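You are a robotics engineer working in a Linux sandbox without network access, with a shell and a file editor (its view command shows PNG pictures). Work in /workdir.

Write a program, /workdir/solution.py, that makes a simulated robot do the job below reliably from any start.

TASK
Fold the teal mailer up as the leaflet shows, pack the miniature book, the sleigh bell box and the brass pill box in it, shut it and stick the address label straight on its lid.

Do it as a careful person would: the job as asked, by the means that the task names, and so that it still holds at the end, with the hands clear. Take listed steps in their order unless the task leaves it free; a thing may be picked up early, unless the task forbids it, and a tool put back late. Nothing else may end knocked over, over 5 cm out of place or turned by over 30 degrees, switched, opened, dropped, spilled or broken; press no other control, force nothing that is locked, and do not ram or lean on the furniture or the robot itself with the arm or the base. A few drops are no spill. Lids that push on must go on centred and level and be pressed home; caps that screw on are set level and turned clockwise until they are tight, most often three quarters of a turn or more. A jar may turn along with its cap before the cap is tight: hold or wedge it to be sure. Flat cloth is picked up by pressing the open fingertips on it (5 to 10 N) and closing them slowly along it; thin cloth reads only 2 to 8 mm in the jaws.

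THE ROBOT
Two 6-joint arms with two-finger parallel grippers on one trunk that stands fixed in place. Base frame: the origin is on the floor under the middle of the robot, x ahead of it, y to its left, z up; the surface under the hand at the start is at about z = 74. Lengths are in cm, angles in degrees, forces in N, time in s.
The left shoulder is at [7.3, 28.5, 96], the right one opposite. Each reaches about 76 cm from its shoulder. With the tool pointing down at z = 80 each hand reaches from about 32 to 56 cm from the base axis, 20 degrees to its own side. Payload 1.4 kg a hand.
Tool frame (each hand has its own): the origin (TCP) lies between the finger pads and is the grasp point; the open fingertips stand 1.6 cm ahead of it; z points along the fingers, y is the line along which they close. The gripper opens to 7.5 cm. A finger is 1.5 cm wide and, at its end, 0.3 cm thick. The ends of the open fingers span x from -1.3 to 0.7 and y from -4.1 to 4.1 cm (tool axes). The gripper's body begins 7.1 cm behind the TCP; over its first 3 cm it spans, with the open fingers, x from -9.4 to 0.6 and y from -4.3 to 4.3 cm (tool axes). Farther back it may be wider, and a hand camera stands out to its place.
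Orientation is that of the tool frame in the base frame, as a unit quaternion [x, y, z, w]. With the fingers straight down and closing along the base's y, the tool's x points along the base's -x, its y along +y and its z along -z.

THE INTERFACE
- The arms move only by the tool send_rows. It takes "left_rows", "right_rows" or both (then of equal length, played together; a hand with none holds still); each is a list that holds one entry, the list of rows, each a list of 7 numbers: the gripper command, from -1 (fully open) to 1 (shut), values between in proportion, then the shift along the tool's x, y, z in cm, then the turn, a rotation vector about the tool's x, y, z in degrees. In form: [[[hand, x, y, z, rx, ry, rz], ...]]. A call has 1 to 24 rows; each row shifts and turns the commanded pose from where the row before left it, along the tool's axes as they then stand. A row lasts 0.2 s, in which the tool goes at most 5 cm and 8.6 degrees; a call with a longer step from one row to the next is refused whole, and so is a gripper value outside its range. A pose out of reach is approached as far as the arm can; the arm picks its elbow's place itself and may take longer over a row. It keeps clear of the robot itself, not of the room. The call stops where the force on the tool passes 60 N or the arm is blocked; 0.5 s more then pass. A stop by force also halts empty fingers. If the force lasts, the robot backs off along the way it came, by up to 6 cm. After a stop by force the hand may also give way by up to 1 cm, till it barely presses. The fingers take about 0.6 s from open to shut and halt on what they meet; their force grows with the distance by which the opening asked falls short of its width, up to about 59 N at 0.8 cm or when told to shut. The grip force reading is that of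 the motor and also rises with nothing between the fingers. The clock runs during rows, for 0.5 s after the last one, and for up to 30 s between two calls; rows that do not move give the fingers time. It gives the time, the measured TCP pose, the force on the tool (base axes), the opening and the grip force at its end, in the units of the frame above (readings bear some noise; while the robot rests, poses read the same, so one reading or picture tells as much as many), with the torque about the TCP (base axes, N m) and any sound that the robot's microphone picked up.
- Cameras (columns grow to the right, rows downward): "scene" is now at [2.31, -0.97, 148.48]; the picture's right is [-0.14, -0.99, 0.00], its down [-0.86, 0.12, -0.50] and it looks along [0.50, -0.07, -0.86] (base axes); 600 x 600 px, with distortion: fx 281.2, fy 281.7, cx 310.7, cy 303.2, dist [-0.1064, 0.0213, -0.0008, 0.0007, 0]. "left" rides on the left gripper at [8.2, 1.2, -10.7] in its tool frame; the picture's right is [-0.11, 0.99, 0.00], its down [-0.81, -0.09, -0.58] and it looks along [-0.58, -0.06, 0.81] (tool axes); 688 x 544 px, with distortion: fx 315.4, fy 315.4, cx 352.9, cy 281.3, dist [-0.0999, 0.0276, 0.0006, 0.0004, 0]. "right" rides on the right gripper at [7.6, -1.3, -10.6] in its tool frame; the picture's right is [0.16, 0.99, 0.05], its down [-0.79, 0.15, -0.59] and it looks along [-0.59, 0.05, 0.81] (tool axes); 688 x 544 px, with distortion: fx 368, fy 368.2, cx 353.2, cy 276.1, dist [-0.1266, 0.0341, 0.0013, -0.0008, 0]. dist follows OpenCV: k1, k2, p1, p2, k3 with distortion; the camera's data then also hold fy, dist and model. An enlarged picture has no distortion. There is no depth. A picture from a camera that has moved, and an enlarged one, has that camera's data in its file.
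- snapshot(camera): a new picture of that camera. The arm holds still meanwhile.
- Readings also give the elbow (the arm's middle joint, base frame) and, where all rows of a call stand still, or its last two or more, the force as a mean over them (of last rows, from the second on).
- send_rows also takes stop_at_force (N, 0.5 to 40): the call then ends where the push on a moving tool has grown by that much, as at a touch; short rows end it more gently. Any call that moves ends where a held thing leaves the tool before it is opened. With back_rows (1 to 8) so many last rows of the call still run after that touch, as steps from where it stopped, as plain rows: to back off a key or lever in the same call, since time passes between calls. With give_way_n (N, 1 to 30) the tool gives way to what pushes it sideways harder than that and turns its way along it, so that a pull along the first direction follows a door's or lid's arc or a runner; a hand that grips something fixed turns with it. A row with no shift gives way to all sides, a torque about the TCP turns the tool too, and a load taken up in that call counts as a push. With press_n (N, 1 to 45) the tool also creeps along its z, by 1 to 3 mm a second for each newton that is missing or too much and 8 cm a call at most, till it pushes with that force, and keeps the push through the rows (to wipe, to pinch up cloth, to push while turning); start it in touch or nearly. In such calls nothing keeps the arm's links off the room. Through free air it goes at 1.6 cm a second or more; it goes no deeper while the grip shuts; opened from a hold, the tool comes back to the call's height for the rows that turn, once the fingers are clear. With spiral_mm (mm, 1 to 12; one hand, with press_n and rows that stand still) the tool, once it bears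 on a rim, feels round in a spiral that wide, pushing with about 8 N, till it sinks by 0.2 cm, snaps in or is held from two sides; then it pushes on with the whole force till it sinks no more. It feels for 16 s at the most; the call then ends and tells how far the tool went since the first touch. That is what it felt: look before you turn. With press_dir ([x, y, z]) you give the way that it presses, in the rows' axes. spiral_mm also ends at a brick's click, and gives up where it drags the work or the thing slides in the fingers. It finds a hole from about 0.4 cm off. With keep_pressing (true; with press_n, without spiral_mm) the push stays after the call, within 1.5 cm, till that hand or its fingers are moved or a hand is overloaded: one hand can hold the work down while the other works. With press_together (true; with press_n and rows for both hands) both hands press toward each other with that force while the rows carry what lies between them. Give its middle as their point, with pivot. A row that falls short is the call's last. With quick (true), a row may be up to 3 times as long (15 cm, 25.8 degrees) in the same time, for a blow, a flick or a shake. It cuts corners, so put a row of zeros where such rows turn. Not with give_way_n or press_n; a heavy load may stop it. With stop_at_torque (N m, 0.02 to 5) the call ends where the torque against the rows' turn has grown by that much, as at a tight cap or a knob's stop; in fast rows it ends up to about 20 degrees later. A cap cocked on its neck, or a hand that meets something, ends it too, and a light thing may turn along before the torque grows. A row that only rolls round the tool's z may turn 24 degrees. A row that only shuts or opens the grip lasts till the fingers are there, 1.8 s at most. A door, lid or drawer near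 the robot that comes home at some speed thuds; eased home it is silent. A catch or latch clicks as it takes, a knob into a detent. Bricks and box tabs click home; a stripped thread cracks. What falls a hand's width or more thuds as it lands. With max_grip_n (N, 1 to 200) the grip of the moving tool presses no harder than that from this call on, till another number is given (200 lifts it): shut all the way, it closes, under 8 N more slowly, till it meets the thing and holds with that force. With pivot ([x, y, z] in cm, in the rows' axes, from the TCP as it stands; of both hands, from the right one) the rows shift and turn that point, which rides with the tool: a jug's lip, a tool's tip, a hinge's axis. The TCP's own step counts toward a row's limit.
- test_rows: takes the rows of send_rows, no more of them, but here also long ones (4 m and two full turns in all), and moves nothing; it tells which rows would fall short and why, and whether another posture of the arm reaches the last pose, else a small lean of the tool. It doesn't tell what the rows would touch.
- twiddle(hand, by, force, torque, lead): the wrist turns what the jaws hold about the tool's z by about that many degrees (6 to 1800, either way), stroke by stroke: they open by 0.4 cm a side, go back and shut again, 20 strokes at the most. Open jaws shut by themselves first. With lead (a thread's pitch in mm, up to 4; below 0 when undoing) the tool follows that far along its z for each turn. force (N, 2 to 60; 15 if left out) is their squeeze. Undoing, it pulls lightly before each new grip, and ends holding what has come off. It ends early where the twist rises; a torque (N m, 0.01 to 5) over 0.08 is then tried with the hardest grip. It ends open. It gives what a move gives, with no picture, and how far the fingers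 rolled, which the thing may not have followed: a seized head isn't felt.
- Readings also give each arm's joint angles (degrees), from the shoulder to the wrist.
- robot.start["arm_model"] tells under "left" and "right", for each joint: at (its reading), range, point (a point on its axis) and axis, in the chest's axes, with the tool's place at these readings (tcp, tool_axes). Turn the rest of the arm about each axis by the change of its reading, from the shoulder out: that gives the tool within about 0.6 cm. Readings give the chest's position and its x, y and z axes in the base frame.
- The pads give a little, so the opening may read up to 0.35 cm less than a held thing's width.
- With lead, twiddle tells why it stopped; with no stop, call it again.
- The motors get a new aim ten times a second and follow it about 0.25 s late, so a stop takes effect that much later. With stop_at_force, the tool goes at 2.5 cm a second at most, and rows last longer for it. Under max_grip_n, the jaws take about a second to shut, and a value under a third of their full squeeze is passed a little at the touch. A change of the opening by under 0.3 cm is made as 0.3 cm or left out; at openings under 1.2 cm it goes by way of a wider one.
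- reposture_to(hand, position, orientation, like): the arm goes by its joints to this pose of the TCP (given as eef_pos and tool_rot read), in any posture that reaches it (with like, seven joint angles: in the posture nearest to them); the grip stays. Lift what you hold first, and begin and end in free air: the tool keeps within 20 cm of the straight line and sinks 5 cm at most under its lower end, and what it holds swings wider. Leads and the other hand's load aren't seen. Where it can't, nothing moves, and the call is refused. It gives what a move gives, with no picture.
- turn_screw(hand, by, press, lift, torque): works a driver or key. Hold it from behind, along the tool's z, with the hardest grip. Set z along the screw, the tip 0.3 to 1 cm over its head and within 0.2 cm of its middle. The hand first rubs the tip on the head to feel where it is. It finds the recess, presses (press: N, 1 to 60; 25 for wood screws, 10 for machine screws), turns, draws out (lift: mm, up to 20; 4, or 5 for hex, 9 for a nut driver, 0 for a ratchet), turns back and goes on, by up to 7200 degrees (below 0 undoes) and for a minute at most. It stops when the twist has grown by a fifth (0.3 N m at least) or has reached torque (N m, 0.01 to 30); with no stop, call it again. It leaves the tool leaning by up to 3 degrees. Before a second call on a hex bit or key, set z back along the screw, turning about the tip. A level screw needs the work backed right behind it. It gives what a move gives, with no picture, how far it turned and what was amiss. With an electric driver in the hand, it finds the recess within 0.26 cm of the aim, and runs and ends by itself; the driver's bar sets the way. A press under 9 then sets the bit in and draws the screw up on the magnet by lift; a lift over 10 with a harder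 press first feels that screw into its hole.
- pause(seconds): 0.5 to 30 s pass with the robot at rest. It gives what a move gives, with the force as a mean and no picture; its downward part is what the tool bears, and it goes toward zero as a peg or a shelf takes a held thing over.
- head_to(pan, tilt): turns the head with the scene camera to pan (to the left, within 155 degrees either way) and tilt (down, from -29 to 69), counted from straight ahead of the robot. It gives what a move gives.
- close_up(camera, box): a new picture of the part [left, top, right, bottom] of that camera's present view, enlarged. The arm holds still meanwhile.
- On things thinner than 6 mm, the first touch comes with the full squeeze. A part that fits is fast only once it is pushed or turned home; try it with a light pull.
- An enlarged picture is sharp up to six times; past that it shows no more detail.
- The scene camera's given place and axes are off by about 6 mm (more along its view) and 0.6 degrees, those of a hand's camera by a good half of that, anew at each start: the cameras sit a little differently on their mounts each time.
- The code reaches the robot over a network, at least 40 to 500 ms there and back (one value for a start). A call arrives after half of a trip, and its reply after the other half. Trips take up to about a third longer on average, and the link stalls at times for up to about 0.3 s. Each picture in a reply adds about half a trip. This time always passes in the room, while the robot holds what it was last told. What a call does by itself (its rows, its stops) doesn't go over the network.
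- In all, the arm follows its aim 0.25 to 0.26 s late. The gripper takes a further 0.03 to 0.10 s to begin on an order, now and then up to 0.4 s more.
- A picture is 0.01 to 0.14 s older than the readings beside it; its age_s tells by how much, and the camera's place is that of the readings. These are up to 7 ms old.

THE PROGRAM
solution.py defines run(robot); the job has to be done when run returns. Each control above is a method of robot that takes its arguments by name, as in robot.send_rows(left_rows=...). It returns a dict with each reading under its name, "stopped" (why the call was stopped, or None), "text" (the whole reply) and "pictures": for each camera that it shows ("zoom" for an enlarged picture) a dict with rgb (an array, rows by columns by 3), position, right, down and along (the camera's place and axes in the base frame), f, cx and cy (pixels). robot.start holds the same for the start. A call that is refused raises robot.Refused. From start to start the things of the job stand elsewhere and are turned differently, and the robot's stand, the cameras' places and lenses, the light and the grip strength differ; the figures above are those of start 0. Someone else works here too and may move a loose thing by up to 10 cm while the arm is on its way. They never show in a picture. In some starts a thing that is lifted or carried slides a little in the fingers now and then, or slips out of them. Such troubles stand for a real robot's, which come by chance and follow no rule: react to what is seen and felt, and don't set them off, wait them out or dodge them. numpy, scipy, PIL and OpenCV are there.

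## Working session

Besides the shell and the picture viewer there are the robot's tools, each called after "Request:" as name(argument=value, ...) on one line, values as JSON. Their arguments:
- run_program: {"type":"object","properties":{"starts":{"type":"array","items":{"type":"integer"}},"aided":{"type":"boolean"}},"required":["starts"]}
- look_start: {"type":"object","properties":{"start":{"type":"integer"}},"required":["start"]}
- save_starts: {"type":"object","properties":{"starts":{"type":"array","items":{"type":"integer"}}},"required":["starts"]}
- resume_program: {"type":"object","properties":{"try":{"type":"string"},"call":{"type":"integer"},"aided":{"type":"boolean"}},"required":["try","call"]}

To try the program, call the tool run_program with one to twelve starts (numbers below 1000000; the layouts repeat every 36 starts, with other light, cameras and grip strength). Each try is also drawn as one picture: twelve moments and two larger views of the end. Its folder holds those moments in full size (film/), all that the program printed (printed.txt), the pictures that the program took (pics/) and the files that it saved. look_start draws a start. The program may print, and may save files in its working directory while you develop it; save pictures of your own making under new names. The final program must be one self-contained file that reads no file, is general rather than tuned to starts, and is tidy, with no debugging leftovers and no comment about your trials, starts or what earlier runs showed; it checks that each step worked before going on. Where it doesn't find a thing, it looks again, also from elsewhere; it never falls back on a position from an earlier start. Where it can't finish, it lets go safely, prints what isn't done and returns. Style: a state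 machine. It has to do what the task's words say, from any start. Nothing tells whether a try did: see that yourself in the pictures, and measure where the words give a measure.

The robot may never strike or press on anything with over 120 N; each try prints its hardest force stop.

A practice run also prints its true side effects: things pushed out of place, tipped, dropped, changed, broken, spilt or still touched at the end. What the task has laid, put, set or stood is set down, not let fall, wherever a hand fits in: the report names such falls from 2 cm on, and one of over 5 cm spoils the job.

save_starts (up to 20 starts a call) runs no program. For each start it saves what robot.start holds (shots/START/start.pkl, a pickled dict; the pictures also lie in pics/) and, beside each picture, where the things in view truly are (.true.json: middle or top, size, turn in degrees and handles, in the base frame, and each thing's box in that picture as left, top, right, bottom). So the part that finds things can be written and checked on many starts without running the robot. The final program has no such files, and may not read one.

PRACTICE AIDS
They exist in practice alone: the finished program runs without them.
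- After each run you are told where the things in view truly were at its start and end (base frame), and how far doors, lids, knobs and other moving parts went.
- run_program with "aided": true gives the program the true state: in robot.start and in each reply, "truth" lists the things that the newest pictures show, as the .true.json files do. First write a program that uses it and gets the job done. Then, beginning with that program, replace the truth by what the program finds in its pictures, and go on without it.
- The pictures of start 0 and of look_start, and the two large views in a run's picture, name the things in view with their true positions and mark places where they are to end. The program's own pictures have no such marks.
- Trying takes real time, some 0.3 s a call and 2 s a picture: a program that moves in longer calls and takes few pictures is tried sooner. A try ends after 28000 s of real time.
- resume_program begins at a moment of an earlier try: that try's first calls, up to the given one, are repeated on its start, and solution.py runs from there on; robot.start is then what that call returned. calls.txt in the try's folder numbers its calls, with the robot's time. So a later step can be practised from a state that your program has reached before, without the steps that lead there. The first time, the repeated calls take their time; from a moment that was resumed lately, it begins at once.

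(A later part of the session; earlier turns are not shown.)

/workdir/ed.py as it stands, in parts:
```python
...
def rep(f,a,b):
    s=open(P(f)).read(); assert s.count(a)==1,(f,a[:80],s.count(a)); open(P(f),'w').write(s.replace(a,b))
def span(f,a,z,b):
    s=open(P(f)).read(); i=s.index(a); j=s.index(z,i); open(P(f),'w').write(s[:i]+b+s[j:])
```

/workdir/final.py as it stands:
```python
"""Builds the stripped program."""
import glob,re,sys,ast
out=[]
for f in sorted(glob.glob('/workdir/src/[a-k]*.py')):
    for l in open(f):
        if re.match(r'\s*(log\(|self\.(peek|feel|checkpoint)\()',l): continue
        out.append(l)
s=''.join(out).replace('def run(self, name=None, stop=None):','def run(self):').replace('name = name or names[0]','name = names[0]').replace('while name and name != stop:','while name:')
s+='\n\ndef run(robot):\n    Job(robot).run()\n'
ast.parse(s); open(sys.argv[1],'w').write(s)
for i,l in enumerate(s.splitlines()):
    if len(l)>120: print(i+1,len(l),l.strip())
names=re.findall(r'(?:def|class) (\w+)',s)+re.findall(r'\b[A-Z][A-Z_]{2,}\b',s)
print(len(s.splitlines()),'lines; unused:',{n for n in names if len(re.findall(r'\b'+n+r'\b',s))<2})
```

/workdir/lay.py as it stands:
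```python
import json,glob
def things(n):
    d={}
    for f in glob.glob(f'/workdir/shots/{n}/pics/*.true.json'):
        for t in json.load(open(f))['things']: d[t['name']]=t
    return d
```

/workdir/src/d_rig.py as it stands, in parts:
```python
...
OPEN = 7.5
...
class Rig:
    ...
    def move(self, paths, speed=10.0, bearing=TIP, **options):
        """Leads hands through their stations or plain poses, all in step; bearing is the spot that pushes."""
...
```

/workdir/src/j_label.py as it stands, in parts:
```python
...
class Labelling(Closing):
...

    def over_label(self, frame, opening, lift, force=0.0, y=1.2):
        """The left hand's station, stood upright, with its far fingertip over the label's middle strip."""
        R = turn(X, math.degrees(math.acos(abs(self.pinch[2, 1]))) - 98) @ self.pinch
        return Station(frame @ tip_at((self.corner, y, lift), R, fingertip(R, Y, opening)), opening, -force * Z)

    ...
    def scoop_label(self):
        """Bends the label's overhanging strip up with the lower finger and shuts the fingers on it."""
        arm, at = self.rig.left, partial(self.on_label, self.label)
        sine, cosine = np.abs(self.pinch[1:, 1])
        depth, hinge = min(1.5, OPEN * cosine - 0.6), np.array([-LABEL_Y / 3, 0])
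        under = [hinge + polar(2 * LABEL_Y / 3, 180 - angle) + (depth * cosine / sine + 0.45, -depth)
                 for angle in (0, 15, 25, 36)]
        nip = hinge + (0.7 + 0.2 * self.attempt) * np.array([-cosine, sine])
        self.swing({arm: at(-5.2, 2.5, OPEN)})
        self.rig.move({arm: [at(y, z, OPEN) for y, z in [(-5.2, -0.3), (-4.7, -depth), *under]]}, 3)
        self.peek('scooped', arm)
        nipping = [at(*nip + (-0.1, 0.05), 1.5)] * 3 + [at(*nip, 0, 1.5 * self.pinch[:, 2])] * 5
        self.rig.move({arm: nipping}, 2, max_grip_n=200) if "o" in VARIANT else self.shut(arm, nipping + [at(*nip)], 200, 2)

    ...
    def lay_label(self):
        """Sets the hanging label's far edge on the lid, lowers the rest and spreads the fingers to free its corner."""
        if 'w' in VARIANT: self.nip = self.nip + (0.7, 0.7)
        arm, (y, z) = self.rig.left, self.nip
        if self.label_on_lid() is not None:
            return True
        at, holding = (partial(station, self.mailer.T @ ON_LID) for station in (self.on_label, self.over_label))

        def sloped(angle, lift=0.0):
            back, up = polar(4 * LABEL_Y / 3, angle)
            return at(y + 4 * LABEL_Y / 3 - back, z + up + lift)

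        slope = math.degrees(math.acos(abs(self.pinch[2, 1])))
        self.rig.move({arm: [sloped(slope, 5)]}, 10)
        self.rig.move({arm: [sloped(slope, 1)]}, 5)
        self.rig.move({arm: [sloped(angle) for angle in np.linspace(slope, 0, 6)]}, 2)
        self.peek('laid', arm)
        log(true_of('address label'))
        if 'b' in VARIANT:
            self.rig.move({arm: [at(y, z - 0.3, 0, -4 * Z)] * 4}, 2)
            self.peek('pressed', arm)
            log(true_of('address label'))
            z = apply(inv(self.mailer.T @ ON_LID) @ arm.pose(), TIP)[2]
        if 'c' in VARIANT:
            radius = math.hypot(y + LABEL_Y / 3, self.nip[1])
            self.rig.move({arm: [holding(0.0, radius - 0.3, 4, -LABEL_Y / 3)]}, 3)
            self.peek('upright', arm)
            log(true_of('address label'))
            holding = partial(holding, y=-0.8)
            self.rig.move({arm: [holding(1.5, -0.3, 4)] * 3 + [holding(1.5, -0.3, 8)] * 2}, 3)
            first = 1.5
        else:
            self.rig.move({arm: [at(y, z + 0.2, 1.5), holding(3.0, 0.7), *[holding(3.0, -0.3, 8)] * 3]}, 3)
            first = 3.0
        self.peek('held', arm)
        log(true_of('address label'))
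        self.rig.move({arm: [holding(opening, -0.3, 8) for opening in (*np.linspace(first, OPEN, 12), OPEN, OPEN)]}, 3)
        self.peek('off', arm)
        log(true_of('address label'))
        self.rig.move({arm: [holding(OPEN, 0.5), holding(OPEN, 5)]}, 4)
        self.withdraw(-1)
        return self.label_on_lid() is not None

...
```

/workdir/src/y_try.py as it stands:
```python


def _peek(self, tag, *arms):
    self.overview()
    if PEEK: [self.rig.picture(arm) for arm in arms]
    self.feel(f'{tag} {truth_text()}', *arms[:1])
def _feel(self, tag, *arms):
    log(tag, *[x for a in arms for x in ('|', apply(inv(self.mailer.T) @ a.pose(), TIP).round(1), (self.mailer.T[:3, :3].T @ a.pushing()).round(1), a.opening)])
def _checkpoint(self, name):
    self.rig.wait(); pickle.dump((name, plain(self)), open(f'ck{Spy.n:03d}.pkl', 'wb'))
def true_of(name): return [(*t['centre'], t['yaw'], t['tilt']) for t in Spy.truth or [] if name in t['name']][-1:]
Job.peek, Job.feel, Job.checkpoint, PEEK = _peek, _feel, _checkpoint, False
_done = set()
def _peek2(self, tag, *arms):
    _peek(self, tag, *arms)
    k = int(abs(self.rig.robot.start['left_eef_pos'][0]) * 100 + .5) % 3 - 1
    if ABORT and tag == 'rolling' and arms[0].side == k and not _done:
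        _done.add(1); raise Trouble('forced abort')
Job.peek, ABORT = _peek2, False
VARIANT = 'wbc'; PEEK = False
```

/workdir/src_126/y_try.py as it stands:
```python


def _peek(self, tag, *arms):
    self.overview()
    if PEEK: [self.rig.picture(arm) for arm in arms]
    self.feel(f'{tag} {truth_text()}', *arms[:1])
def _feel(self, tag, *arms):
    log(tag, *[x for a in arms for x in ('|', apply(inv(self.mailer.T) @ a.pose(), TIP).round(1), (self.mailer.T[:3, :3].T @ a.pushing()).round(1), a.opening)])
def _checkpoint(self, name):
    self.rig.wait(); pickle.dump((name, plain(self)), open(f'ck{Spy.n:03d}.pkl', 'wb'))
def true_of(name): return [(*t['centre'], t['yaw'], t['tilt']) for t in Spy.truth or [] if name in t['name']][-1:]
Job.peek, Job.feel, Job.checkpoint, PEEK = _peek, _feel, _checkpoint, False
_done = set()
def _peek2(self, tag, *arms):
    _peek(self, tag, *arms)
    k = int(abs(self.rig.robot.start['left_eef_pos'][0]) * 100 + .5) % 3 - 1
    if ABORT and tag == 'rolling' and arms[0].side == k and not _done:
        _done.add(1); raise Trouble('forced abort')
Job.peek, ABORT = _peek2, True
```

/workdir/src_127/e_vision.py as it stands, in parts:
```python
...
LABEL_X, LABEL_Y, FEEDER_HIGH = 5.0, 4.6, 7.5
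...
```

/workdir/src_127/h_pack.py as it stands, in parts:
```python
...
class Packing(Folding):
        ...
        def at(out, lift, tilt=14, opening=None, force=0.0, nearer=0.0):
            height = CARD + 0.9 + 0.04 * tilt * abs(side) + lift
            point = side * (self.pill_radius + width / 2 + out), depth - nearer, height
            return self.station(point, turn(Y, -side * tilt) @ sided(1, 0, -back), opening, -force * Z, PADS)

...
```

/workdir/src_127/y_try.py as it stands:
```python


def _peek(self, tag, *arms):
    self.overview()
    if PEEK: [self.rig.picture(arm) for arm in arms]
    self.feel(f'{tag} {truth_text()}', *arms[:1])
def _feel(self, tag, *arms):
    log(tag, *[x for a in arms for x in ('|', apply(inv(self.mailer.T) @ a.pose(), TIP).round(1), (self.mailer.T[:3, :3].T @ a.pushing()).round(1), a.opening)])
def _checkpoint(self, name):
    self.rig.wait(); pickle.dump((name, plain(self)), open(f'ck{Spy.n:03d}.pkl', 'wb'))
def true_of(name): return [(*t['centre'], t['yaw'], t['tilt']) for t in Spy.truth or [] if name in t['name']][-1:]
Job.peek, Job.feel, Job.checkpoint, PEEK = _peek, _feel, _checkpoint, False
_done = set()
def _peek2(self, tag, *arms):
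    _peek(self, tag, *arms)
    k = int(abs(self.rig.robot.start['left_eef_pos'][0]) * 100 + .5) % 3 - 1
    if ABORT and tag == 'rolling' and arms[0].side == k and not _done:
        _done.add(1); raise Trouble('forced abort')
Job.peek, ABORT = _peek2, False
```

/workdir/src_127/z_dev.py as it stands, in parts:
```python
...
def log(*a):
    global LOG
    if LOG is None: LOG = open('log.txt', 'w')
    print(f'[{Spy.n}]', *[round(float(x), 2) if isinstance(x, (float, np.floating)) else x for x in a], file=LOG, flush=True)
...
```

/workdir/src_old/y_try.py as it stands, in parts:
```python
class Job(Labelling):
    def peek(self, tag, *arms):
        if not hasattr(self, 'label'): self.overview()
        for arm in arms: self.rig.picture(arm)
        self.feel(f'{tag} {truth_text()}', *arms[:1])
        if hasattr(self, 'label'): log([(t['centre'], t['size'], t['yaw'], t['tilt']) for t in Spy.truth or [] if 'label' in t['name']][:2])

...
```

Request:
resume_program(try="126_start56", call=672, aided=true)

```text
start 56: the program ran to its end; ended at 1607 s after 34 calls; force stops 0; side effects: none; picture: runs/131_start56/film.png
truly, at the start (base frame, cm): teal mailer middle [45.1, -0.3, 74.3], turned -69.0 degrees; miniature book middle [41.9, -32.5, 75.7], turned -178.0 degrees; teal mailer inside top [45.5, -0.2, 74.5], turned -69.0 degrees; sleigh bell box middle [57.2, -36.9, 75.9], turned 88.0 degrees; brass pill box middle [49.4, -32.5, 75.6], turned 61.0 degrees; address label middle [35.0, 37.6, 81.7], turned -113.0 degrees; label feeder middle [38.4, 36.1, 77.9], turned -113.0 degrees; teal mailer left inner wall middle [38.2, 18.3, 74.3], turned to 0.0 degrees (shut 90.0, open 0.0); mailing carton front flap middle [57.8, 27.6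, 83.9], turned to 6.0 degrees (shut -90.0, open 60.0); mailing carton left flap middle [61.1, 37.9, 83.5], turned to 7.0 degrees (shut -90.0, open 60.0); order tray middle [49.2, -34.7, 74.8], turned -92.0 degrees; teal mailer left wall top middle [39.4, 15.1, 74.3], turned to 0.0 degrees (shut 90.0, open 0.0); teal mailer left outer wall middle [40.6, 11.8, 74.3], turned to -0.0 degrees (shut 90.0, open 0.0); teal mailer left front ear middle [32.5, 7.9, 74.3], turned to -0.0 degrees (shut 90.0, open 0.0); teal mailer left back ear middle [49.2, 14.1, 74.3], turned to 0.0 degrees (shut 90.0, open 0.0); mailing carton middle [63.9, 29.8, 77.3], turned -71.0 degrees
truly, at the end (base frame, cm): teal mailer middle [43.0, 5.9, 74.3], turned -99.0 degrees; address label middle [43.7, 6.6, 80.6], turned -100.0 degrees; label feeder middle [38.4, 36.1, 77.9], turned -114.0 degrees; order tray middle [49.3, -34.7, 74.8], turned -92.0 degrees; mailing carton left flap middle [61.1, 37.9, 83.5], turned to 7.0 degrees (shut -90.0, open 60.0); mailing carton front flap middle [57.8, 27.6, 83.9], turned to 6.0 degrees (shut -90.0, open 60.0); teal mailer left wall top middle [44.6, 15.3, 80.6], turned to 89.6 degrees (shut 90.0, open 0.0); teal mailer left front ear middle [41.3, 15.8, 77.4], turned to 89.8 degrees (shut 90.0, open 0.0); teal mailer left outer wall middle [44.6, 15.6, 77.5], turned to 89.6 degrees (shut 90.0, open 0.0); teal mailer left inner wall middle [44.5, 14.9, 77.5], turned to 89.8 degrees (shut 90.0, open 0.0); teal mailer left lid wing middle [44.5, 14.3, 78.0], turned to 93.4 degrees (shut 90.0, open 0.0)
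truly, parts that move: teal mailer left inner wall turns from 90 (shut) to 0 (open) degrees: 0 at the start, 0 to 89.8 on the way, 89.8 at the end; mailing carton front flap turns from -90 (shut) to 60 (open) degrees: 6 at the start, 6 to 6 on the way, 6 at the end; mailing carton left flap turns from -90 (shut) to 60 (open) degrees: 7 at the start, 7 to 7 on the way, 7 at the end; teal mailer left wall top turns from 90 (shut) to 0 (open) degrees: 0 at the start, 0 to 89.6 on the way, 89.6 at the end; teal mailer left outer wall turns from 90 (shut) to 0 (open) degrees: -0 at the start, -0 to 89.6 on the way, 89.6 at the end; teal mailer left front ear turns from 90 (shut) to 0 (open) degrees: -0 at the start, -0 to 90 on the way, 89.8 at the end; teal mailer left back ear turns from 90 (shut) to 0 (open) degrees: 0 at the start, 0 to 0 on the way, 0 at the end; teal mailer left lid wing turns from 90 (shut) to 0 (open) degrees: 93.4 at the start, 93.4 to 93.4 on the way, 93.4 at the end
```

```bash
cd /workdir && ./lv 131_start56; ./setv wbc
```

```text
[683] nip -2.3 0.39 0.0
[690] LOOK [42. 6.4] -98.1 350/425 | true @42.1,5.9,-98
[691] on lid [-3.63 -1.96 6.61] -3.0 0.18 [(33.5, 38.2, 88.2, -120.0, 59)]
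[695] laid @42.1,5.9,-98 | [-3.4 -1.2 7.6] [-0.1 -1.1 0.8] 0.0
[695] [(43.2, 6.3, 82.2, -99.0, 9)]
[697] pressed @42.1,5.9,-98 | [-3.5 -1.8 6.7] [-0.2 -1.1 -2.1] 0.0
[697] [(42.8, 6.5, 81.6, -99.0, 2)]
[699] held @42.1,6.0,-99 | [-3.4 -0.1 6.3] [ 0.1 -0. -7.3] 2.89
[699] [(42.8, 6.3, 82.0, -99.0, 2)]
[701] off @43.0,5.9,-99 | [-3.3 -1.4 6.6] [-0.4 -0.8 -6.7] 7.45
[701] [(43.7, 6.6, 80.6, -100.0, 2)]
[704] LOOK [43. 6.3] -99.0 342/442 | true @43.0,5.9,-99
[705] on lid [-0.7 0.35 6.61] 0.0 0.7 [(43.7, 6.6, 80.6, -100.0, 2)]
```

Request:
resume_program(try="126_start56", call=672, aided=true)

```text
start 56: the program ran to its end; ended at 1608 s after 36 calls; force stops 0; side effects: none; picture: runs/132_start56/film.png
truly, at the start (base frame, cm): teal mailer middle [45.1, -0.3, 74.3], turned -69.0 degrees; miniature book middle [41.9, -32.5, 75.7], turned -178.0 degrees; teal mailer inside top [45.5, -0.2, 74.5], turned -69.0 degrees; sleigh bell box middle [57.2, -36.9, 75.9], turned 88.0 degrees; brass pill box middle [49.4, -32.5, 75.6], turned 61.0 degrees; address label middle [35.0, 37.6, 81.7], turned -113.0 degrees; label feeder middle [38.4, 36.1, 77.9], turned -113.0 degrees; teal mailer left inner wall middle [38.2, 18.3, 74.3], turned to 0.0 degrees (shut 90.0, open 0.0); mailing carton front flap middle [57.8, 27.6, 83.9], turned to 6.0 degrees (shut -90.0, open 60.0); mailing carton left flap middle [61.1, 37.9, 83.5], turned to 7.0 degrees (shut -90.0, open 60.0); order tray middle [49.2, -34.7, 74.8], turned -92.0 degrees; teal mailer left wall top middle [39.4, 15.1, 74.3], turned to 0.0 degrees (shut 90.0, open 0.0); teal mailer left outer wall middle [40.6, 11.8, 74.3], turned to -0.0 degrees (shut 90.0, open 0.0); teal mailer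 left front ear middle [32.5, 7.9, 74.3], turned to -0.0 degrees (shut 90.0, open 0.0); teal mailer left back ear middle [49.2, 14.1, 74.3], turned to 0.0 degrees (shut 90.0, open 0.0); mailing carton middle [63.9, 29.8, 77.3], turned -71.0 degrees
truly, at the end (base frame, cm): teal mailer middle [43.2, 5.6, 74.3], turned -100.0 degrees; address label middle [43.9, 6.2, 80.6], turned -101.0 degrees; label feeder middle [38.4, 36.1, 77.9], turned -114.0 degrees; order tray middle [49.3, -34.7, 74.8], turned -92.0 degrees; mailing carton left flap middle [61.1, 37.9, 83.5], turned to 7.0 degrees (shut -90.0, open 60.0); mailing carton front flap middle [57.8, 27.6, 83.9], turned to 6.0 degrees (shut -90.0, open 60.0); teal mailer left wall top middle [44.9, 15.0, 80.6], turned to 89.6 degrees (shut 90.0, open 0.0); teal mailer left front ear middle [41.7, 15.6, 77.4], turned to 89.7 degrees (shut 90.0, open 0.0); teal mailer left outer wall middle [45.0, 15.3, 77.5], turned to 89.6 degrees (shut 90.0, open 0.0); teal mailer left inner wall middle [44.8, 14.6, 77.5], turned to 89.8 degrees (shut 90.0, open 0.0); teal mailer left lid wing middle [44.8, 14.0, 78.0], turned to 93.4 degrees (shut 90.0, open 0.0)
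truly, parts that move: teal mailer left inner wall turns from 90 (shut) to 0 (open) degrees: 0 at the start, 0 to 89.8 on the way, 89.8 at the end; mailing carton front flap turns from -90 (shut) to 60 (open) degrees: 6 at the start, 6 to 6 on the way, 6 at the end; mailing carton left flap turns from -90 (shut) to 60 (open) degrees: 7 at the start, 7 to 7 on the way, 7 at the end; teal mailer left wall top turns from 90 (shut) to 0 (open) degrees: 0 at the start, 0 to 89.6 on the way, 89.6 at the end; teal mailer left outer wall turns from 90 (shut) to 0 (open) degrees: -0 at the start, -0 to 89.6 on the way, 89.6 at the end; teal mailer left front ear turns from 90 (shut) to 0 (open) degrees: -0 at the start, -0 to 90 on the way, 89.7 at the end; teal mailer left back ear turns from 90 (shut) to 0 (open) degrees: 0 at the start, 0 to 0 on the way, 0 at the end; teal mailer left lid wing turns from 90 (shut) to 0 (open) degrees: 93.4 at the start, 93.4 to 93.4 on the way, 93.4 at the end
```

```bash
cd /workdir && ./lv 132_start56
```

```text
[683] nip -2.28 0.35 0.0
[690] LOOK [42. 6.4] -98.1 350/425 | true @42.1,5.9,-98
[691] on lid [-3.53 -1.97 6.61] -3.0 0.18 [(33.5, 38.2, 88.3, -119.0, 59)]
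[695] laid @42.1,5.9,-98 | [-3.4 -1.3 7.6] [ 0.1 -0.4 0.4] 0.0
[695] [(43.2, 6.2, 82.2, -99.0, 9)]
[697] pressed @42.1,5.9,-98 | [-3.5 -1.8 6.7] [-0.1 -0.6 -2.4] 0.0
[697] [(42.7, 6.4, 81.7, -99.0, 2)]
[699] upright @42.1,5.9,-98 | [-3.6 -0.9 7.1] [ 0.3 -1.2 -2.7] 0.0
[699] [(42.8, 6.1, 82.0, -99.0, 2)]
[701] held @42.0,5.9,-98 | [-3.6 -1.6 6.2] [ 0.1 0.3 -7.4] 1.52
[701] [(42.7, 6.3, 81.9, -99.0, 2)]
[703] off @43.3,5.6,-100 | [-3.4 -3.2 6.5] [-0.4 -1.3 -5.9] 7.49
[703] [(43.9, 6.2, 80.6, -101.0, 2)]
[706] LOOK [43.1 6. ] -100.1 341/445 | true @43.2,5.6,-100
[707] on lid [-0.6 0.26 6.61] -1.0 0.7 [(43.9, 6.2, 80.6, -101.0, 2)]
```

```bash
cd /workdir && cat > e.py <<'E'
from ed import *
rep('j_label','''self.rig.move({arm: nipping}, 2, max_grip_n=200) if "o" in VARIANT else ''','')
rep('j_label','''        if 'w' in VARIANT: self.nip = self.nip + (0.7, 0.7)
''','')
rep('j_label','''    def over_label(self, frame, opening, lift, force=0.0, y=1.2):
        """The left hand's station, stood upright, with its far fingertip over the label's middle strip."""''','''    def over_label(self, frame, opening, lift, force=0.0, y=-0.8):
        """The left hand's station, stood upright, with its far fingertip just behind the label's bent strip."""''')
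span('j_label',"        self.rig.move({arm: [sloped(angle) for angle in np.linspace(slope, 0, 6)]}, 2)","        self.peek('off', arm)",'''        self.rig.move({arm: [sloped(angle) for angle in np.linspace(slope, 0, 6)]}, 2)
        self.rig.move({arm: [at(y, z - 0.3, 0, -4 * Z)] * 4}, 2)
        self.peek('laid', arm)
        log(true_of('address label'))
        # Stood upright before they open, the fingers cage the bent strip, whose spring would shove the label away.
        self.rig.move({arm: [holding(0.0, math.hypot(y + LABEL_Y / 3, z) - 0.3, 4, -LABEL_Y / 3)]}, 3)
        self.rig.move({arm: [holding(1.5, -0.3, force) for force in (4, 4, 4, 8, 8)]}, 3)
        self.peek('held', arm)
        log(true_of('address label'))
        self.rig.move({arm: [holding(opening, -0.3, 8) for opening in (*np.linspace(1.5, OPEN, 14), OPEN, OPEN)]}, 3)
''')
E
python3 e.py; sed -i '/^VARIANT/d' src/y_try.py; ./build.sh; grep -n VARIANT src/*; python3 moved.py 126_start133 123_start133 119_start25 116_start61 126_start38 126_start37 126_start44 126_start55 126_start66; cat src/h_pack.py
```

```text
126_start133
   mailing carton right flap (5.0,) -> (-1.3,) calls 338..361 fold the left ears in 
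   order tray (41.4, -33.1, -166.0) -> (42.2, -33.7, -164.0) calls 630..633 pack the sleigh bell box 
   order tray (42.2, -33.7, -164.0) -> (41.9, -33.1, -165.0) calls 633..645 pack the sleigh bell box 
   order tray (41.9, -33.1, -165.0) -> (42.5, -33.0, -165.0) calls 653..656 pack the book 
123_start133
   mailing carton right flap (5.0,) -> (-2.3,) calls 260..284 fold the left ears in 
   mailing carton back flap (4.0,) -> (-7.9,) calls 260..284 fold the left ears in 
   mailing carton (53.9, 36.5, -171.0) -> (54.7, 36.8, -170.0) calls 260..284 fold the left ears in 
119_start25
   order tray (41.4, -33.1, -166.0) -> (42.1, -33.6, -165.0) calls 588..591 pack the sleigh bell box 
   mailing carton back flap (4.0,) -> (20.3,) calls 656..679 fold the left wing 
116_start61
   mailing carton back flap (4.0,) -> (-3.6,) calls 261..285 fold the left ears in 
   mailing carton right flap (5.0,) -> (-2.5,) calls 317..365 set the left ears again 
126_start38
126_start37
126_start44
126_start55
126_start66


# ---- Packing ---------------------------------------------------------------------------------------------------------

# Spots in the tool frame: the middle of the camera's view, and where the pads hold a thing.
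IN_VIEW = np.array([2.0, 0.0, 8.0])
PADS = TIP - 0.8 * Z


class Packing(Folding):
    """Packs the things in a row: the pill box in the middle, the others on either side of it."""

    pill_radius = 2.3

    def spot(self, thing):
        """Where the head sees a thing's top, in the box or on the table."""
        top = pose(p=(0, 0, thing.high + 0.5))
        for pan, tilt, middle in ((0, 62, -30), (-15, 55, -35), (0, 62, 10)):
            found = (find_thing(self.overview(), thing, self.mailer.T @ top, 10, 0.15)
                     or find_thing(self.rig.picture(), thing, pose(p=(44, middle, self.table)) @ top, 34, 0.25))
            if found:
                log('at', thing.name, apply(inv(self.mailer.T), found[0][:3, 3])[:2])
                return found[0]
            self.turn_head(pan, tilt)
        raise Trouble(f"the {thing.name} is not to be seen")

    def inspect(self, thing, top):
        """A thing's pose and width as the right hand's camera sees it from above."""
        arm = self.rig.right
        obstacles, sight = self.obstacles(arm), unit(IN_VIEW - arm.camera_at)
        for _ in range(3):
            views = [arm.within_reach(top @ tip_at(0, turn(Z, heading) @ hand((20, 0)), IN_VIEW), IN_VIEW, 10, 60)
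                     for heading in (0, 180, 30, 210, -30, 150, 60, 240, -60, 120, 90, -90)]
            view = max(views, key=lambda T: min(arm.room(T, obstacles), 3) - round(10 * T[2, :3] @ sight, 1))
            self.swing({arm: Station(view, OPEN)})
            self.rig.wait()
            found = find_thing(self.rig.picture(arm), thing, top, 15, 0.08)
            if not found:
                break
            log(thing.name, found[0][:2, 3], rotvec(found[0])[2], found[1], true_of(thing.name))
            if apart(top, found[0])[0] < 3:
                return found
            top = found[0]
        raise Trouble(f"the {thing.name} does not show in the hand's camera")

    def pick(self, thing, top):
        """Grips a thing across its width and lifts it; gives the lean of the hand that holds it."""
        arm, row = self.rig.right, None
        if thing is PILL_BOX:
            row = self.mailer.T[:3, 1] if self.boxed(top) else (self.spot(BOOK) - self.spot(BELL_BOX))[:3, 3]
        top, width = self.inspect(thing, top)
        if thing is PILL_BOX:
            top, width = pose(pointing(Z, row) @ DOWN, top[:3, 3]), 1.57 * width
        obstacles = self.obstacles(arm)

        def grasp(heading, lean, tilt, lift=0.0):
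            R = top[:3, :3] @ turn(Z, heading) @ turn(X, tilt) @ hand((-lean, 0))
            return tip_at((*top[:2, 3], self.table + 1.4 + lift), R, PADS)

        def merit(option):
            room = min(2.5, *(arm.room(grasp(*option, lift), obstacles) for lift in (0, 4)))
            return room + 0.01 * option[1] - 0.08 * abs(option[2]) - 0.001 * apart(arm.aim, grasp(*option))[1]

        option = max(product((0, 180), (28, 20, 10, 0, -10), (0, -5, 5, -10, 10)), key=merit)
        at = partial(grasp, *option)
        self.swing({arm: Station(at(4), min(width + 1.6, OPEN))})
        self.rig.move({arm: [at(1), Station(at(-0.2), None, -1.5 * Z)]}, 3)
        lift = (arm.pose() - at(0))[2, 3]
        self.peek(f'down {option} {merit(option):.1f} {lift:.2f}', arm)
        for height in np.arange(lift, 1.2 + 0.4 * (lift < 1), 0.3):
            if self.shut(arm, [at(height), Station(at(height + 0.1), 0.0)], 10) < width + 0.05 + 0.1 * self.attempt:
                break
            # The tray's rim is in the jaws too, so the next grip is a little higher.
            self.rig.move({arm: [Station(arm.aim, min(width + 1.6, OPEN))] * 4})
        self.rig.move({arm: [at(4)]}, 4)
        if not 3.3 < arm.opening < width + 1:
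            raise Trouble(f"the {thing.name} is not in the fingers")
        return option[1]

    def stow(self, thing, side, lean):
        """Carries the held thing into the box and sets it on the floor, in the middle or to one side."""
        arm, width = self.rig.right, self.rig.right.opening + 0.1
        depth, back = (0.9, 35) if side else (-1.6, 26)
        droop = 0.55 * thing.long * abs(math.sin(math.radians(back - lean)))
        if not side:
            self.pill_radius = width / 2

        def at(out, lift, tilt=14, opening=None, force=0.0, nearer=0.0):
            height = CARD + 0.9 + 0.04 * tilt * abs(side) + lift
            point = side * (self.pill_radius + width / 2 + out), depth - nearer, height
            return self.station(point, turn(Y, -side * tilt) @ sided(1, 0, -back), opening, -force * Z, PADS)

        if not self.boxed(arm.aim):
            beside = self.station((17, -1, 5.5 + droop), sided(1, 0, -back), spot=PADS)
            self.swing({arm: beside}, 10)
            self.rig.move({arm: [raised(beside, 4)]})
        self.rig.move({arm: [at(0.6, HIGH + 1.5 + droop, nearer=1.0)]})
        self.peek('over', arm)
        if arm.opening < 3:
            raise Trouble(f"the {thing.name} slipped from the fingers")
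        self.rig.move({arm: [at(0.6, 4 + droop), at(0.6, 1 + droop), at(0.6, 0, force=2), at(0, 0, 8, force=1.5)]}, 3)
        self.peek('set', arm)
        self.rig.move({arm: [at(0, 0, 8, width + 0.6)] * 4 + [at(0, 2.5, 8), at(-0.5, HIGH + 1.5, 8, nearer=0.5),
                             at(-0.5, HIGH + 4, 8, nearer=depth + 3)]}, 4, max_grip_n=200)

    def boxed(self, T, across=9.0, depth=6.0):
        return (np.abs(apply(inv(self.mailer.T), T[:3, 3])[:2]) < (across, depth)).all()

    def pack(self, thing, side):
        """Packs a thing unless it lies in its place already; tells whether it does so afterwards."""
        limits = (7, 4.5) if self.attempt > 2 else (5.9, 2) if side else (1.2, 3.4)
        self.look()
        top = self.spot(thing)
        if not self.boxed(top, *limits):
            self.stow(thing, side, self.pick(thing, top))
            self.withdraw(1)
            self.look()
            top = self.spot(thing)
        return self.boxed(top, *limits)
```

```bash
cd /workdir && timeout 550 python3 all.py "[3,12,31]" 2>&1 | tail; python3 final.py solution.py && python3 -c "import solution" && sed -n '/def lay_label/,/def label_on_lid/p;/def press_ears/,/for tolerance/p' solution.py && cp solution.py sol_133.py && cp -r src src_133
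```

```text
3 (40,-3,-90) (40,-3,-90) (40,-3,-90) E(40,-3,-90) ['[40. -7. 98.] 2.4', '[35.  5. 93.] 2.5'] (40,-3,-90) (40,-7,-90) (40,-7,-90) (40,-7,-90) (42,6,-90)
12 (43,-3,-90) (43,-3,-90) (43,-3,-90) E(43,-9,-90) ['[ 40. -12.  98.] 2.5', '[ 35. -15.  93.] 1.6'] (43,-3,-90) (43,-15,-90) (43,-7,-90) (43,-7,-90) (42,6,-90)
31 (40,16,-90) (40,16,-90) (40,16,-90) E(40,14,-96) ['[ 40. -12.  98.] 1.5', '[ 35. -35.  93.] 1.4'] (40,17,-90) (40,3,-90) (41,12,-87) (41,5,-90) (41,5,-90)
   the left ears in: fix=1.3(lcam/feeder:1565)
2291 lines; unused: {'RETR_EXTERNAL', 'MORPH_CLOSE', 'BORDER_REPLICATE', 'CHAIN_APPROX_SIMPLE', 'INTER_LINEAR', 'TM_CCORR', 'MORPH_OPEN'}
    def press_ears(self, s):
        """Stands the front and back walls upright by pressing the fingers' flanks down on the two ears of one side.

        The ears are brought square under a light load: askew, they would act as a toggle and shove the box aside.
        """
        arm, place, creases = self.arms[s], self.mailer.T, ("front", "back", ("front ear", s), ("back ear", s))
        fixtures = Boxes(self.fixtures.values())

        def spots(angles, along):
            places = folded(dict(zip(creases, angles)))
            x, y = np.array([12.42, 11.76]) + along * np.array([2.48, -1.36])
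            return [apply(places[ear], (s * x, way * y, CARD / 2)) for ear, way in zip(creases[2:], (-1, 1))]

        def leaning(lean, swerve, angles, force=0.0, lift=0.0):
            near, far = spots(angles, along)
            R = turn(np.cross(Y, unit(far - near)), math.degrees(1)) @ turn(Z, s * swerve) @ sided(s, lean, 0, 0)
            point = (near + far) / 2 + (lift - 0.025 * force) * Z
            return self.station(point, R, np.linalg.norm(far - near) - 0.25, -force * Z, FLANK)

        def merit(turns):
            rooms = [arm.room(leaning(*turns, angles, 22).pose, fixtures) for angles in (start, goal)]
            return min(1.5, *rooms) + np.dot(turns, (0.12, -0.1))

        start, goal = np.array([self.mailer.angles[name] for name in creases]), np.array([88.0, 88.0, 84.0, 84.0])
        along = next((t for t in np.arange(0.3, 1, 0.02) if np.linalg.norm(np.subtract(*spots(start, t))) < 7.6), 1.0)
        on = partial(leaning, *max(product((45, 41, 37), range(0, 15, 2)), key=merit))
        self.swing({arm: on(start, lift=7)})
        self.rig.move({arm: [on(start, lift=1.0)]})
        self.rig.move({arm: [on(start + share * (goal - start), 15 * share) for share in np.linspace(0, 1, 9)]}, 2)
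        for tolerance in (0, 4, 5, 7):
    def lay_label(self):
        """Sets the hanging label's far edge on the lid, lowers the rest and spreads the fingers to free its corner."""
        arm, (y, z) = self.rig.left, self.nip
        if self.label_on_lid() is not None:
            return True
        at, holding = (partial(station, self.mailer.T @ ON_LID) for station in (self.on_label, self.over_label))

        def sloped(angle, lift=0.0):
            back, up = polar(4 * LABEL_Y / 3, angle)
            return at(y + 4 * LABEL_Y / 3 - back, z + up + lift)

        slope = math.degrees(math.acos(abs(self.pinch[2, 1])))
        self.rig.move({arm: [sloped(slope, 5)]}, 10)
        self.rig.move({arm: [sloped(slope, 1)]}, 5)
        self.rig.move({arm: [sloped(angle) for angle in np.linspace(slope, 0, 6)]}, 2)
        self.rig.move({arm: [at(y, z - 0.3, 0, -4 * Z)] * 4}, 2)
        # Stood upright before they open, the fingers cage the bent strip, whose spring would shove the label away.
        self.rig.move({arm: [holding(0.0, math.hypot(y + LABEL_Y / 3, z) - 0.3, 4, -LABEL_Y / 3)]}, 3)
        self.rig.move({arm: [holding(1.5, -0.3, force) for force in (4, 4, 4, 8, 8)]}, 3)
        self.rig.move({arm: [holding(opening, -0.3, 8) for opening in (*np.linspace(1.5, OPEN, 14), OPEN, OPEN)]}, 3)
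        self.rig.move({arm: [holding(OPEN, 0.5), holding(OPEN, 5)]}, 4)
        self.withdraw(-1)
        return self.label_on_lid() is not None

    def label_on_lid(self):
```

Request:
run_program(starts=[217,218,219,220,224,227,228,235,242,246,250,251])

```text
start 217: the program ran to its end; ended at 1488 s after 690 calls; force stops 0; side effects: none; picture: runs/133_start217/film.png
truly, at the start (base frame, cm): teal mailer middle [34.4, -1.8, 73.3], turned -120.0 degrees; miniature book middle [23.1, -35.8, 74.7], turned 149.0 degrees; teal mailer inside top [34.7, -2.0, 73.5], turned -120.0 degrees; sleigh bell box middle [33.0, -47.7, 74.8], turned 46.0 degrees; brass pill box middle [25.4, -43.9, 74.6], turned 100.0 degrees; address label middle [47.0, 32.3, 80.7], turned -102.0 degrees; teal mailer front wall middle [26.6, 2.8, 73.3], turned to 0.0 degrees (shut 90.0, open 0.0); teal mailer right front ear middle [20.6, -7.7, 73.3], turned to -0.0 degrees (shut 90.0, open 0.0); teal mailer left front ear middle [32.9, 13.2, 73.3], turned to -0.0 degrees (shut 90.0, open 0.0); teal mailer right outer wall middle [27.8, -13.0, 73.3], turned to -0.0 degrees (shut 90.0, open 0.0); teal mailer left outer wall middle [41.0, 9.4, 73.3], turned to -0.0 degrees (shut 90.0, open 0.0); teal mailer back wall middle [42.2, -6.4, 73.3], turned to -0.0 degrees (shut 90.0, open 0.0); teal mailer right wall top middle [26.1, -16.0, 73.3], turned to 0.0 degrees (shut 90.0, open 0.0); teal mailer left wall top middle [42.8, 12.4, 73.3], turned to 0.0 degrees (shut 90.0, open 0.0); teal mailer right back ear middle [36.0, -16.8, 73.3], turned to 0.0 degrees (shut 90.0, open 0.0); teal mailer right inner wall middle [24.3, -19.0, 73.3], turned to 0.0 degrees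 (shut 90.0, open 0.0)
truly, at the end (base frame, cm): teal mailer middle [42.7, 7.2, 73.3], turned -87.0 degrees; address label middle [43.4, 7.6, 79.6], turned -88.0 degrees; order tray middle [27.1, -41.9, 73.8], turned 51.0 degrees; label feeder middle [50.6, 31.5, 76.9], turned -102.0 degrees; teal mailer left wall top middle [42.2, 16.7, 79.6], turned to 92.0 degrees (shut 90.0, open 0.0); teal mailer left front ear middle [38.9, 16.5, 76.4], turned to 90.0 degrees (shut 90.0, open 0.0); teal mailer left outer wall middle [42.2, 17.1, 76.5], turned to 89.6 degrees (shut 90.0, open 0.0); teal mailer left inner wall middle [42.2, 16.4, 76.5], turned to 87.4 degrees (shut 90.0, open 0.0); teal mailer left lid wing middle [42.4, 14.2, 77.8], turned to 136.8 degrees (shut 90.0, open 0.0)
truly, parts that move: teal mailer front wall turns from 90 (shut) to 0 (open) degrees: 0 at the start, 0 to 135.4 on the way, 89.4 at the end; teal mailer right front ear turns from 90 (shut) to 0 (open) degrees: -0 at the start, -2.1 to 169.7 on the way, 89.9 at the end; teal mailer left front ear turns from 90 (shut) to 0 (open) degrees: -0 at the start, -2.1 to 162 on the way, 90 at the end; teal mailer right outer wall turns from 90 (shut) to 0 (open) degrees: -0 at the start, -0.9 to 90.8 on the way, 89.6 at the end; teal mailer left outer wall turns from 90 (shut) to 0 (open) degrees: -0 at the start, -8.9 to 90.6 on the way, 89.6 at the end; teal mailer back wall turns from 90 (shut) to 0 (open) degrees: -0 at the start, -0 to 91.2 on the way, 90.8 at the end; teal mailer right wall top turns from 90 (shut) to 0 (open) degrees: 0 at the start, 0 to 94.4 on the way, 93 at the end; teal mailer left wall top turns from 90 (shut) to 0 (open) degrees: 0 at the start, -0.1 to 93.1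 on the way, 92 at the end
The check failed after trying to shut the lid

start 218: the program ran to its end; ended at 1295 s after 633 calls; force stops 0; side effects: none; picture: runs/133_start218/film.png
truly, at the start (base frame, cm): teal mailer middle [29.7, -0.2, 73.2], turned -109.0 degrees; miniature book middle [26.6, -33.2, 74.5], turned 117.0 degrees; teal mailer inside top [30.1, -0.3, 73.4], turned -109.0 degrees; sleigh bell box middle [34.2, -44.3, 74.7], turned 20.0 degrees; brass pill box middle [31.0, -38.3, 74.5], turned 173.0 degrees; address label middle [25.1, 30.8, 80.6], turned -85.0 degrees; mailing carton left flap middle [45.9, 33.9, 82.4], turned to 7.0 degrees (shut -90.0, open 60.0); mailing carton back flap middle [52.7, 42.2, 82.9], turned to 4.0 degrees (shut -90.0, open 60.0); order tray middle [30.2, -38.5, 73.7], turned -162.0 degrees; label feeder middle [28.8, 31.1, 76.8], turned -85.0 degrees; mailing carton front flap middle [55.7, 29.6, 82.9], turned to 6.0 degrees (shut -90.0, open 60.0); mailing carton middle [54.2, 35.9, 76.2], turned 13.0 degrees; mailing carton right flap middle [62.5, 37.9, 82.4], turned to 5.0 degrees (shut -90.0, open 60.0); teal mailer right inner wall middle [23.3, -19.0, 73.2], turned to 0.0 degrees (shut 90.0, open 0.0); teal mailer left inner wall middle [36.1, 18.7, 73.2], turned to 0.0 degrees (shut 90.0, open 0.0); teal mailer right back ear middle [34.3, -14.5, 73.2], turned to 0.0 degrees (shut 90.0, open 0.0)
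truly, at the end (base frame, cm): teal mailer middle [41.8, 6.6, 73.2], turned -91.0 degrees; address label middle [42.1, 6.4, 79.5], turned -91.0 degrees; order tray middle [30.1, -38.4, 73.7], turned -162.0 degrees; label feeder middle [28.8, 31.1, 76.8], turned -85.0 degrees; mailing carton left flap middle [46.0, 33.9, 82.4], turned to 5.4 degrees (shut -90.0, open 60.0); mailing carton back flap middle [52.7, 42.2, 82.9], turned to 4.0 degrees (shut -90.0, open 60.0); mailing carton front flap middle [55.7, 29.6, 82.9], turned to 6.0 degrees (shut -90.0, open 60.0); mailing carton middle [54.2, 35.9, 76.2], turned 13.0 degrees; teal mailer left wall top middle [42.0, 16.1, 79.6], turned to 89.7 degrees (shut 90.0, open 0.0); mailing carton right flap middle [62.5, 37.9, 82.4], turned to 5.0 degrees (shut -90.0, open 60.0); teal mailer left front ear middle [38.7, 16.1, 76.3], turned to 90.0 degrees (shut 90.0, open 0.0); teal mailer left outer wall middle [42.0, 16.4, 76.4], turned to 89.6 degrees (shut 90.0, open 0.0); teal mailer left inner wall middle [42.0, 15.7, 76.5], turned to 89.6 degrees (shut 90.0, open 0.0); teal mailer left lid wing middle [42.0, 15.2, 77.0], turned to 91.2 degrees (shut 90.0, open 0.0)
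truly, parts that move: mailing carton left flap turns from -90 (shut) to 60 (open) degrees: 7 at the start, 5.4 to 7 on the way, 5.4 at the end; mailing carton back flap turns from -90 (shut) to 60 (open) degrees: 4 at the start, 4 to 4 on the way, 4 at the end; mailing carton front flap turns from -90 (shut) to 60 (open) degrees: 6 at the start, 6 to 6 on the way, 6 at the end; mailing carton right flap turns from -90 (shut) to 60 (open) degrees: 5 at the start, 5 to 5 on the way, 5 at the end; teal mailer right inner wall turns from 90 (shut) to 0 (open) degrees: 0 at the start, 0 to 109.9 on the way, 88.1 at the end; teal mailer left inner wall turns from 90 (shut) to 0 (open) degrees: 0 at the start, 0 to 116.8 on the way, 89.6 at the end; teal mailer right back ear turns from 90 (shut) to 0 (open) degrees: 0 at the start, -4.1 to 158 on the way, 89.5 at the end; teal mailer right wall top turns from 90 (shut) to 0 (open) degrees: 0 at the start, 0 to 92.4 on the way, 91.3 at the end
The check failed after trying to set the left ears again

start 219: the program ran to its end; ended at 1176 s after 583 calls; force stops 0; side effects: none; picture: runs/133_start219/film.png
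truly, at the start (base frame, cm): teal mailer middle [39.1, -5.6, 73.8], turned -85.0 degrees; miniature book middle [34.7, -36.2, 75.0], turned 175.0 degrees; teal mailer inside top [39.5, -5.6, 74.0], turned -85.0 degrees; sleigh bell box middle [48.7, -37.6, 75.2], turned -117.0 degrees; brass pill box middle [40.9, -35.0, 75.0], turned -81.0 degrees; address label middle [41.8, 37.1, 81.2], turned -105.0 degrees; teal mailer left front ear middle [29.2, 5.7, 73.8], turned to -0.0 degrees (shut 90.0, open 0.0); teal mailer front wall middle [30.2, -6.4, 73.8], turned to 0.0 degrees (shut 90.0, open 0.0); teal mailer left outer wall middle [38.0, 7.3, 73.8], turned to -0.0 degrees (shut 90.0, open 0.0); teal mailer left wall top middle [37.7, 10.8, 73.8], turned to 0.0 degrees (shut 90.0, open 0.0); teal mailer left inner wall middle [37.3, 14.2, 73.8], turned to 0.0 degrees (shut 90.0, open 0.0); teal mailer left back ear middle [46.9, 7.3, 73.8], turned to 0.0 degrees (shut 90.0, open 0.0); teal mailer right front ear middle [31.4, -18.5, 73.8], turned to -0.0 degrees (shut 90.0, open 0.0); teal mailer back wall middle [48.2, -4.8, 73.8], turned to -0.0 degrees (shut 90.0, open 0.0); teal mailer right outer wall middle [40.3, -18.6, 73.8], turned to -0.0 degrees (shut 90.0, open 0.0); teal mailer right wall top middle [40.6, -22.0, 73.8], turned to 0.0 degrees (shut 90.0, open 0.0)
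truly, at the end (base frame, cm): teal mailer middle [42.7, 6.3, 73.8], turned -96.0 degrees; address label middle [42.9, 6.7, 80.1], turned -95.0 degrees; label feeder middle [45.3, 36.2, 77.4], turned -105.0 degrees; order tray middle [41.8, -36.0, 74.2], turned -91.0 degrees; mailing carton right flap middle [55.7, 31.5, 83.0], turned to 5.0 degrees (shut -90.0, open 60.0); teal mailer left wall top middle [43.6, 15.8, 80.1], turned to 89.5 degrees (shut 90.0, open 0.0); teal mailer left front ear middle [40.3, 16.1, 76.9], turned to 89.7 degrees (shut 90.0, open 0.0); teal mailer left outer wall middle [43.7, 16.1, 77.0], turned to 89.6 degrees (shut 90.0, open 0.0); teal mailer left inner wall middle [43.6, 15.4, 77.0], turned to 89.9 degrees (shut 90.0, open 0.0); teal mailer left lid wing middle [43.6, 14.9, 77.6], turned to 92.7 degrees (shut 90.0, open 0.0); mailing carton front flap middle [65.2, 36.5, 83.4], turned to 6.0 degrees (shut -90.0, open 60.0)
truly, parts that move: teal mailer left front ear turns from 90 (shut) to 0 (open) degrees: -0 at the start, -3.3 to 161.8 on the way, 89.7 at the end; teal mailer front wall turns from 90 (shut) to 0 (open) degrees: 0 at the start, 0 to 136.1 on the way, 89.4 at the end; teal mailer left outer wall turns from 90 (shut) to 0 (open) degrees: -0 at the start, -2.2 to 90.4 on the way, 89.6 at the end; teal mailer left wall top turns from 90 (shut) to 0 (open) degrees: 0 at the start, 0 to 95.5 on the way, 89.5 at the end; teal mailer left inner wall turns from 90 (shut) to 0 (open) degrees: 0 at the start, 0 to 103 on the way, 89.9 at the end; teal mailer left back ear turns from 90 (shut) to 0 (open) degrees: 0 at the start, -3.4 to 156.4 on the way, 89.5 at the end; teal mailer right front ear turns from 90 (shut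) to 0 (open) degrees: -0 at the start, -10.6 to 168 on the way, 89.9 at the end; teal mailer back wall turns from 90 (shut) to 0 (open) degrees: -0 at the start, -0.1 to 91.2 on the way, 90.8 at the end

start 220: the program ran to its end; ended at 1364 s after 645 calls; force stops 0; side effects: none; picture: runs/133_start220/film.png
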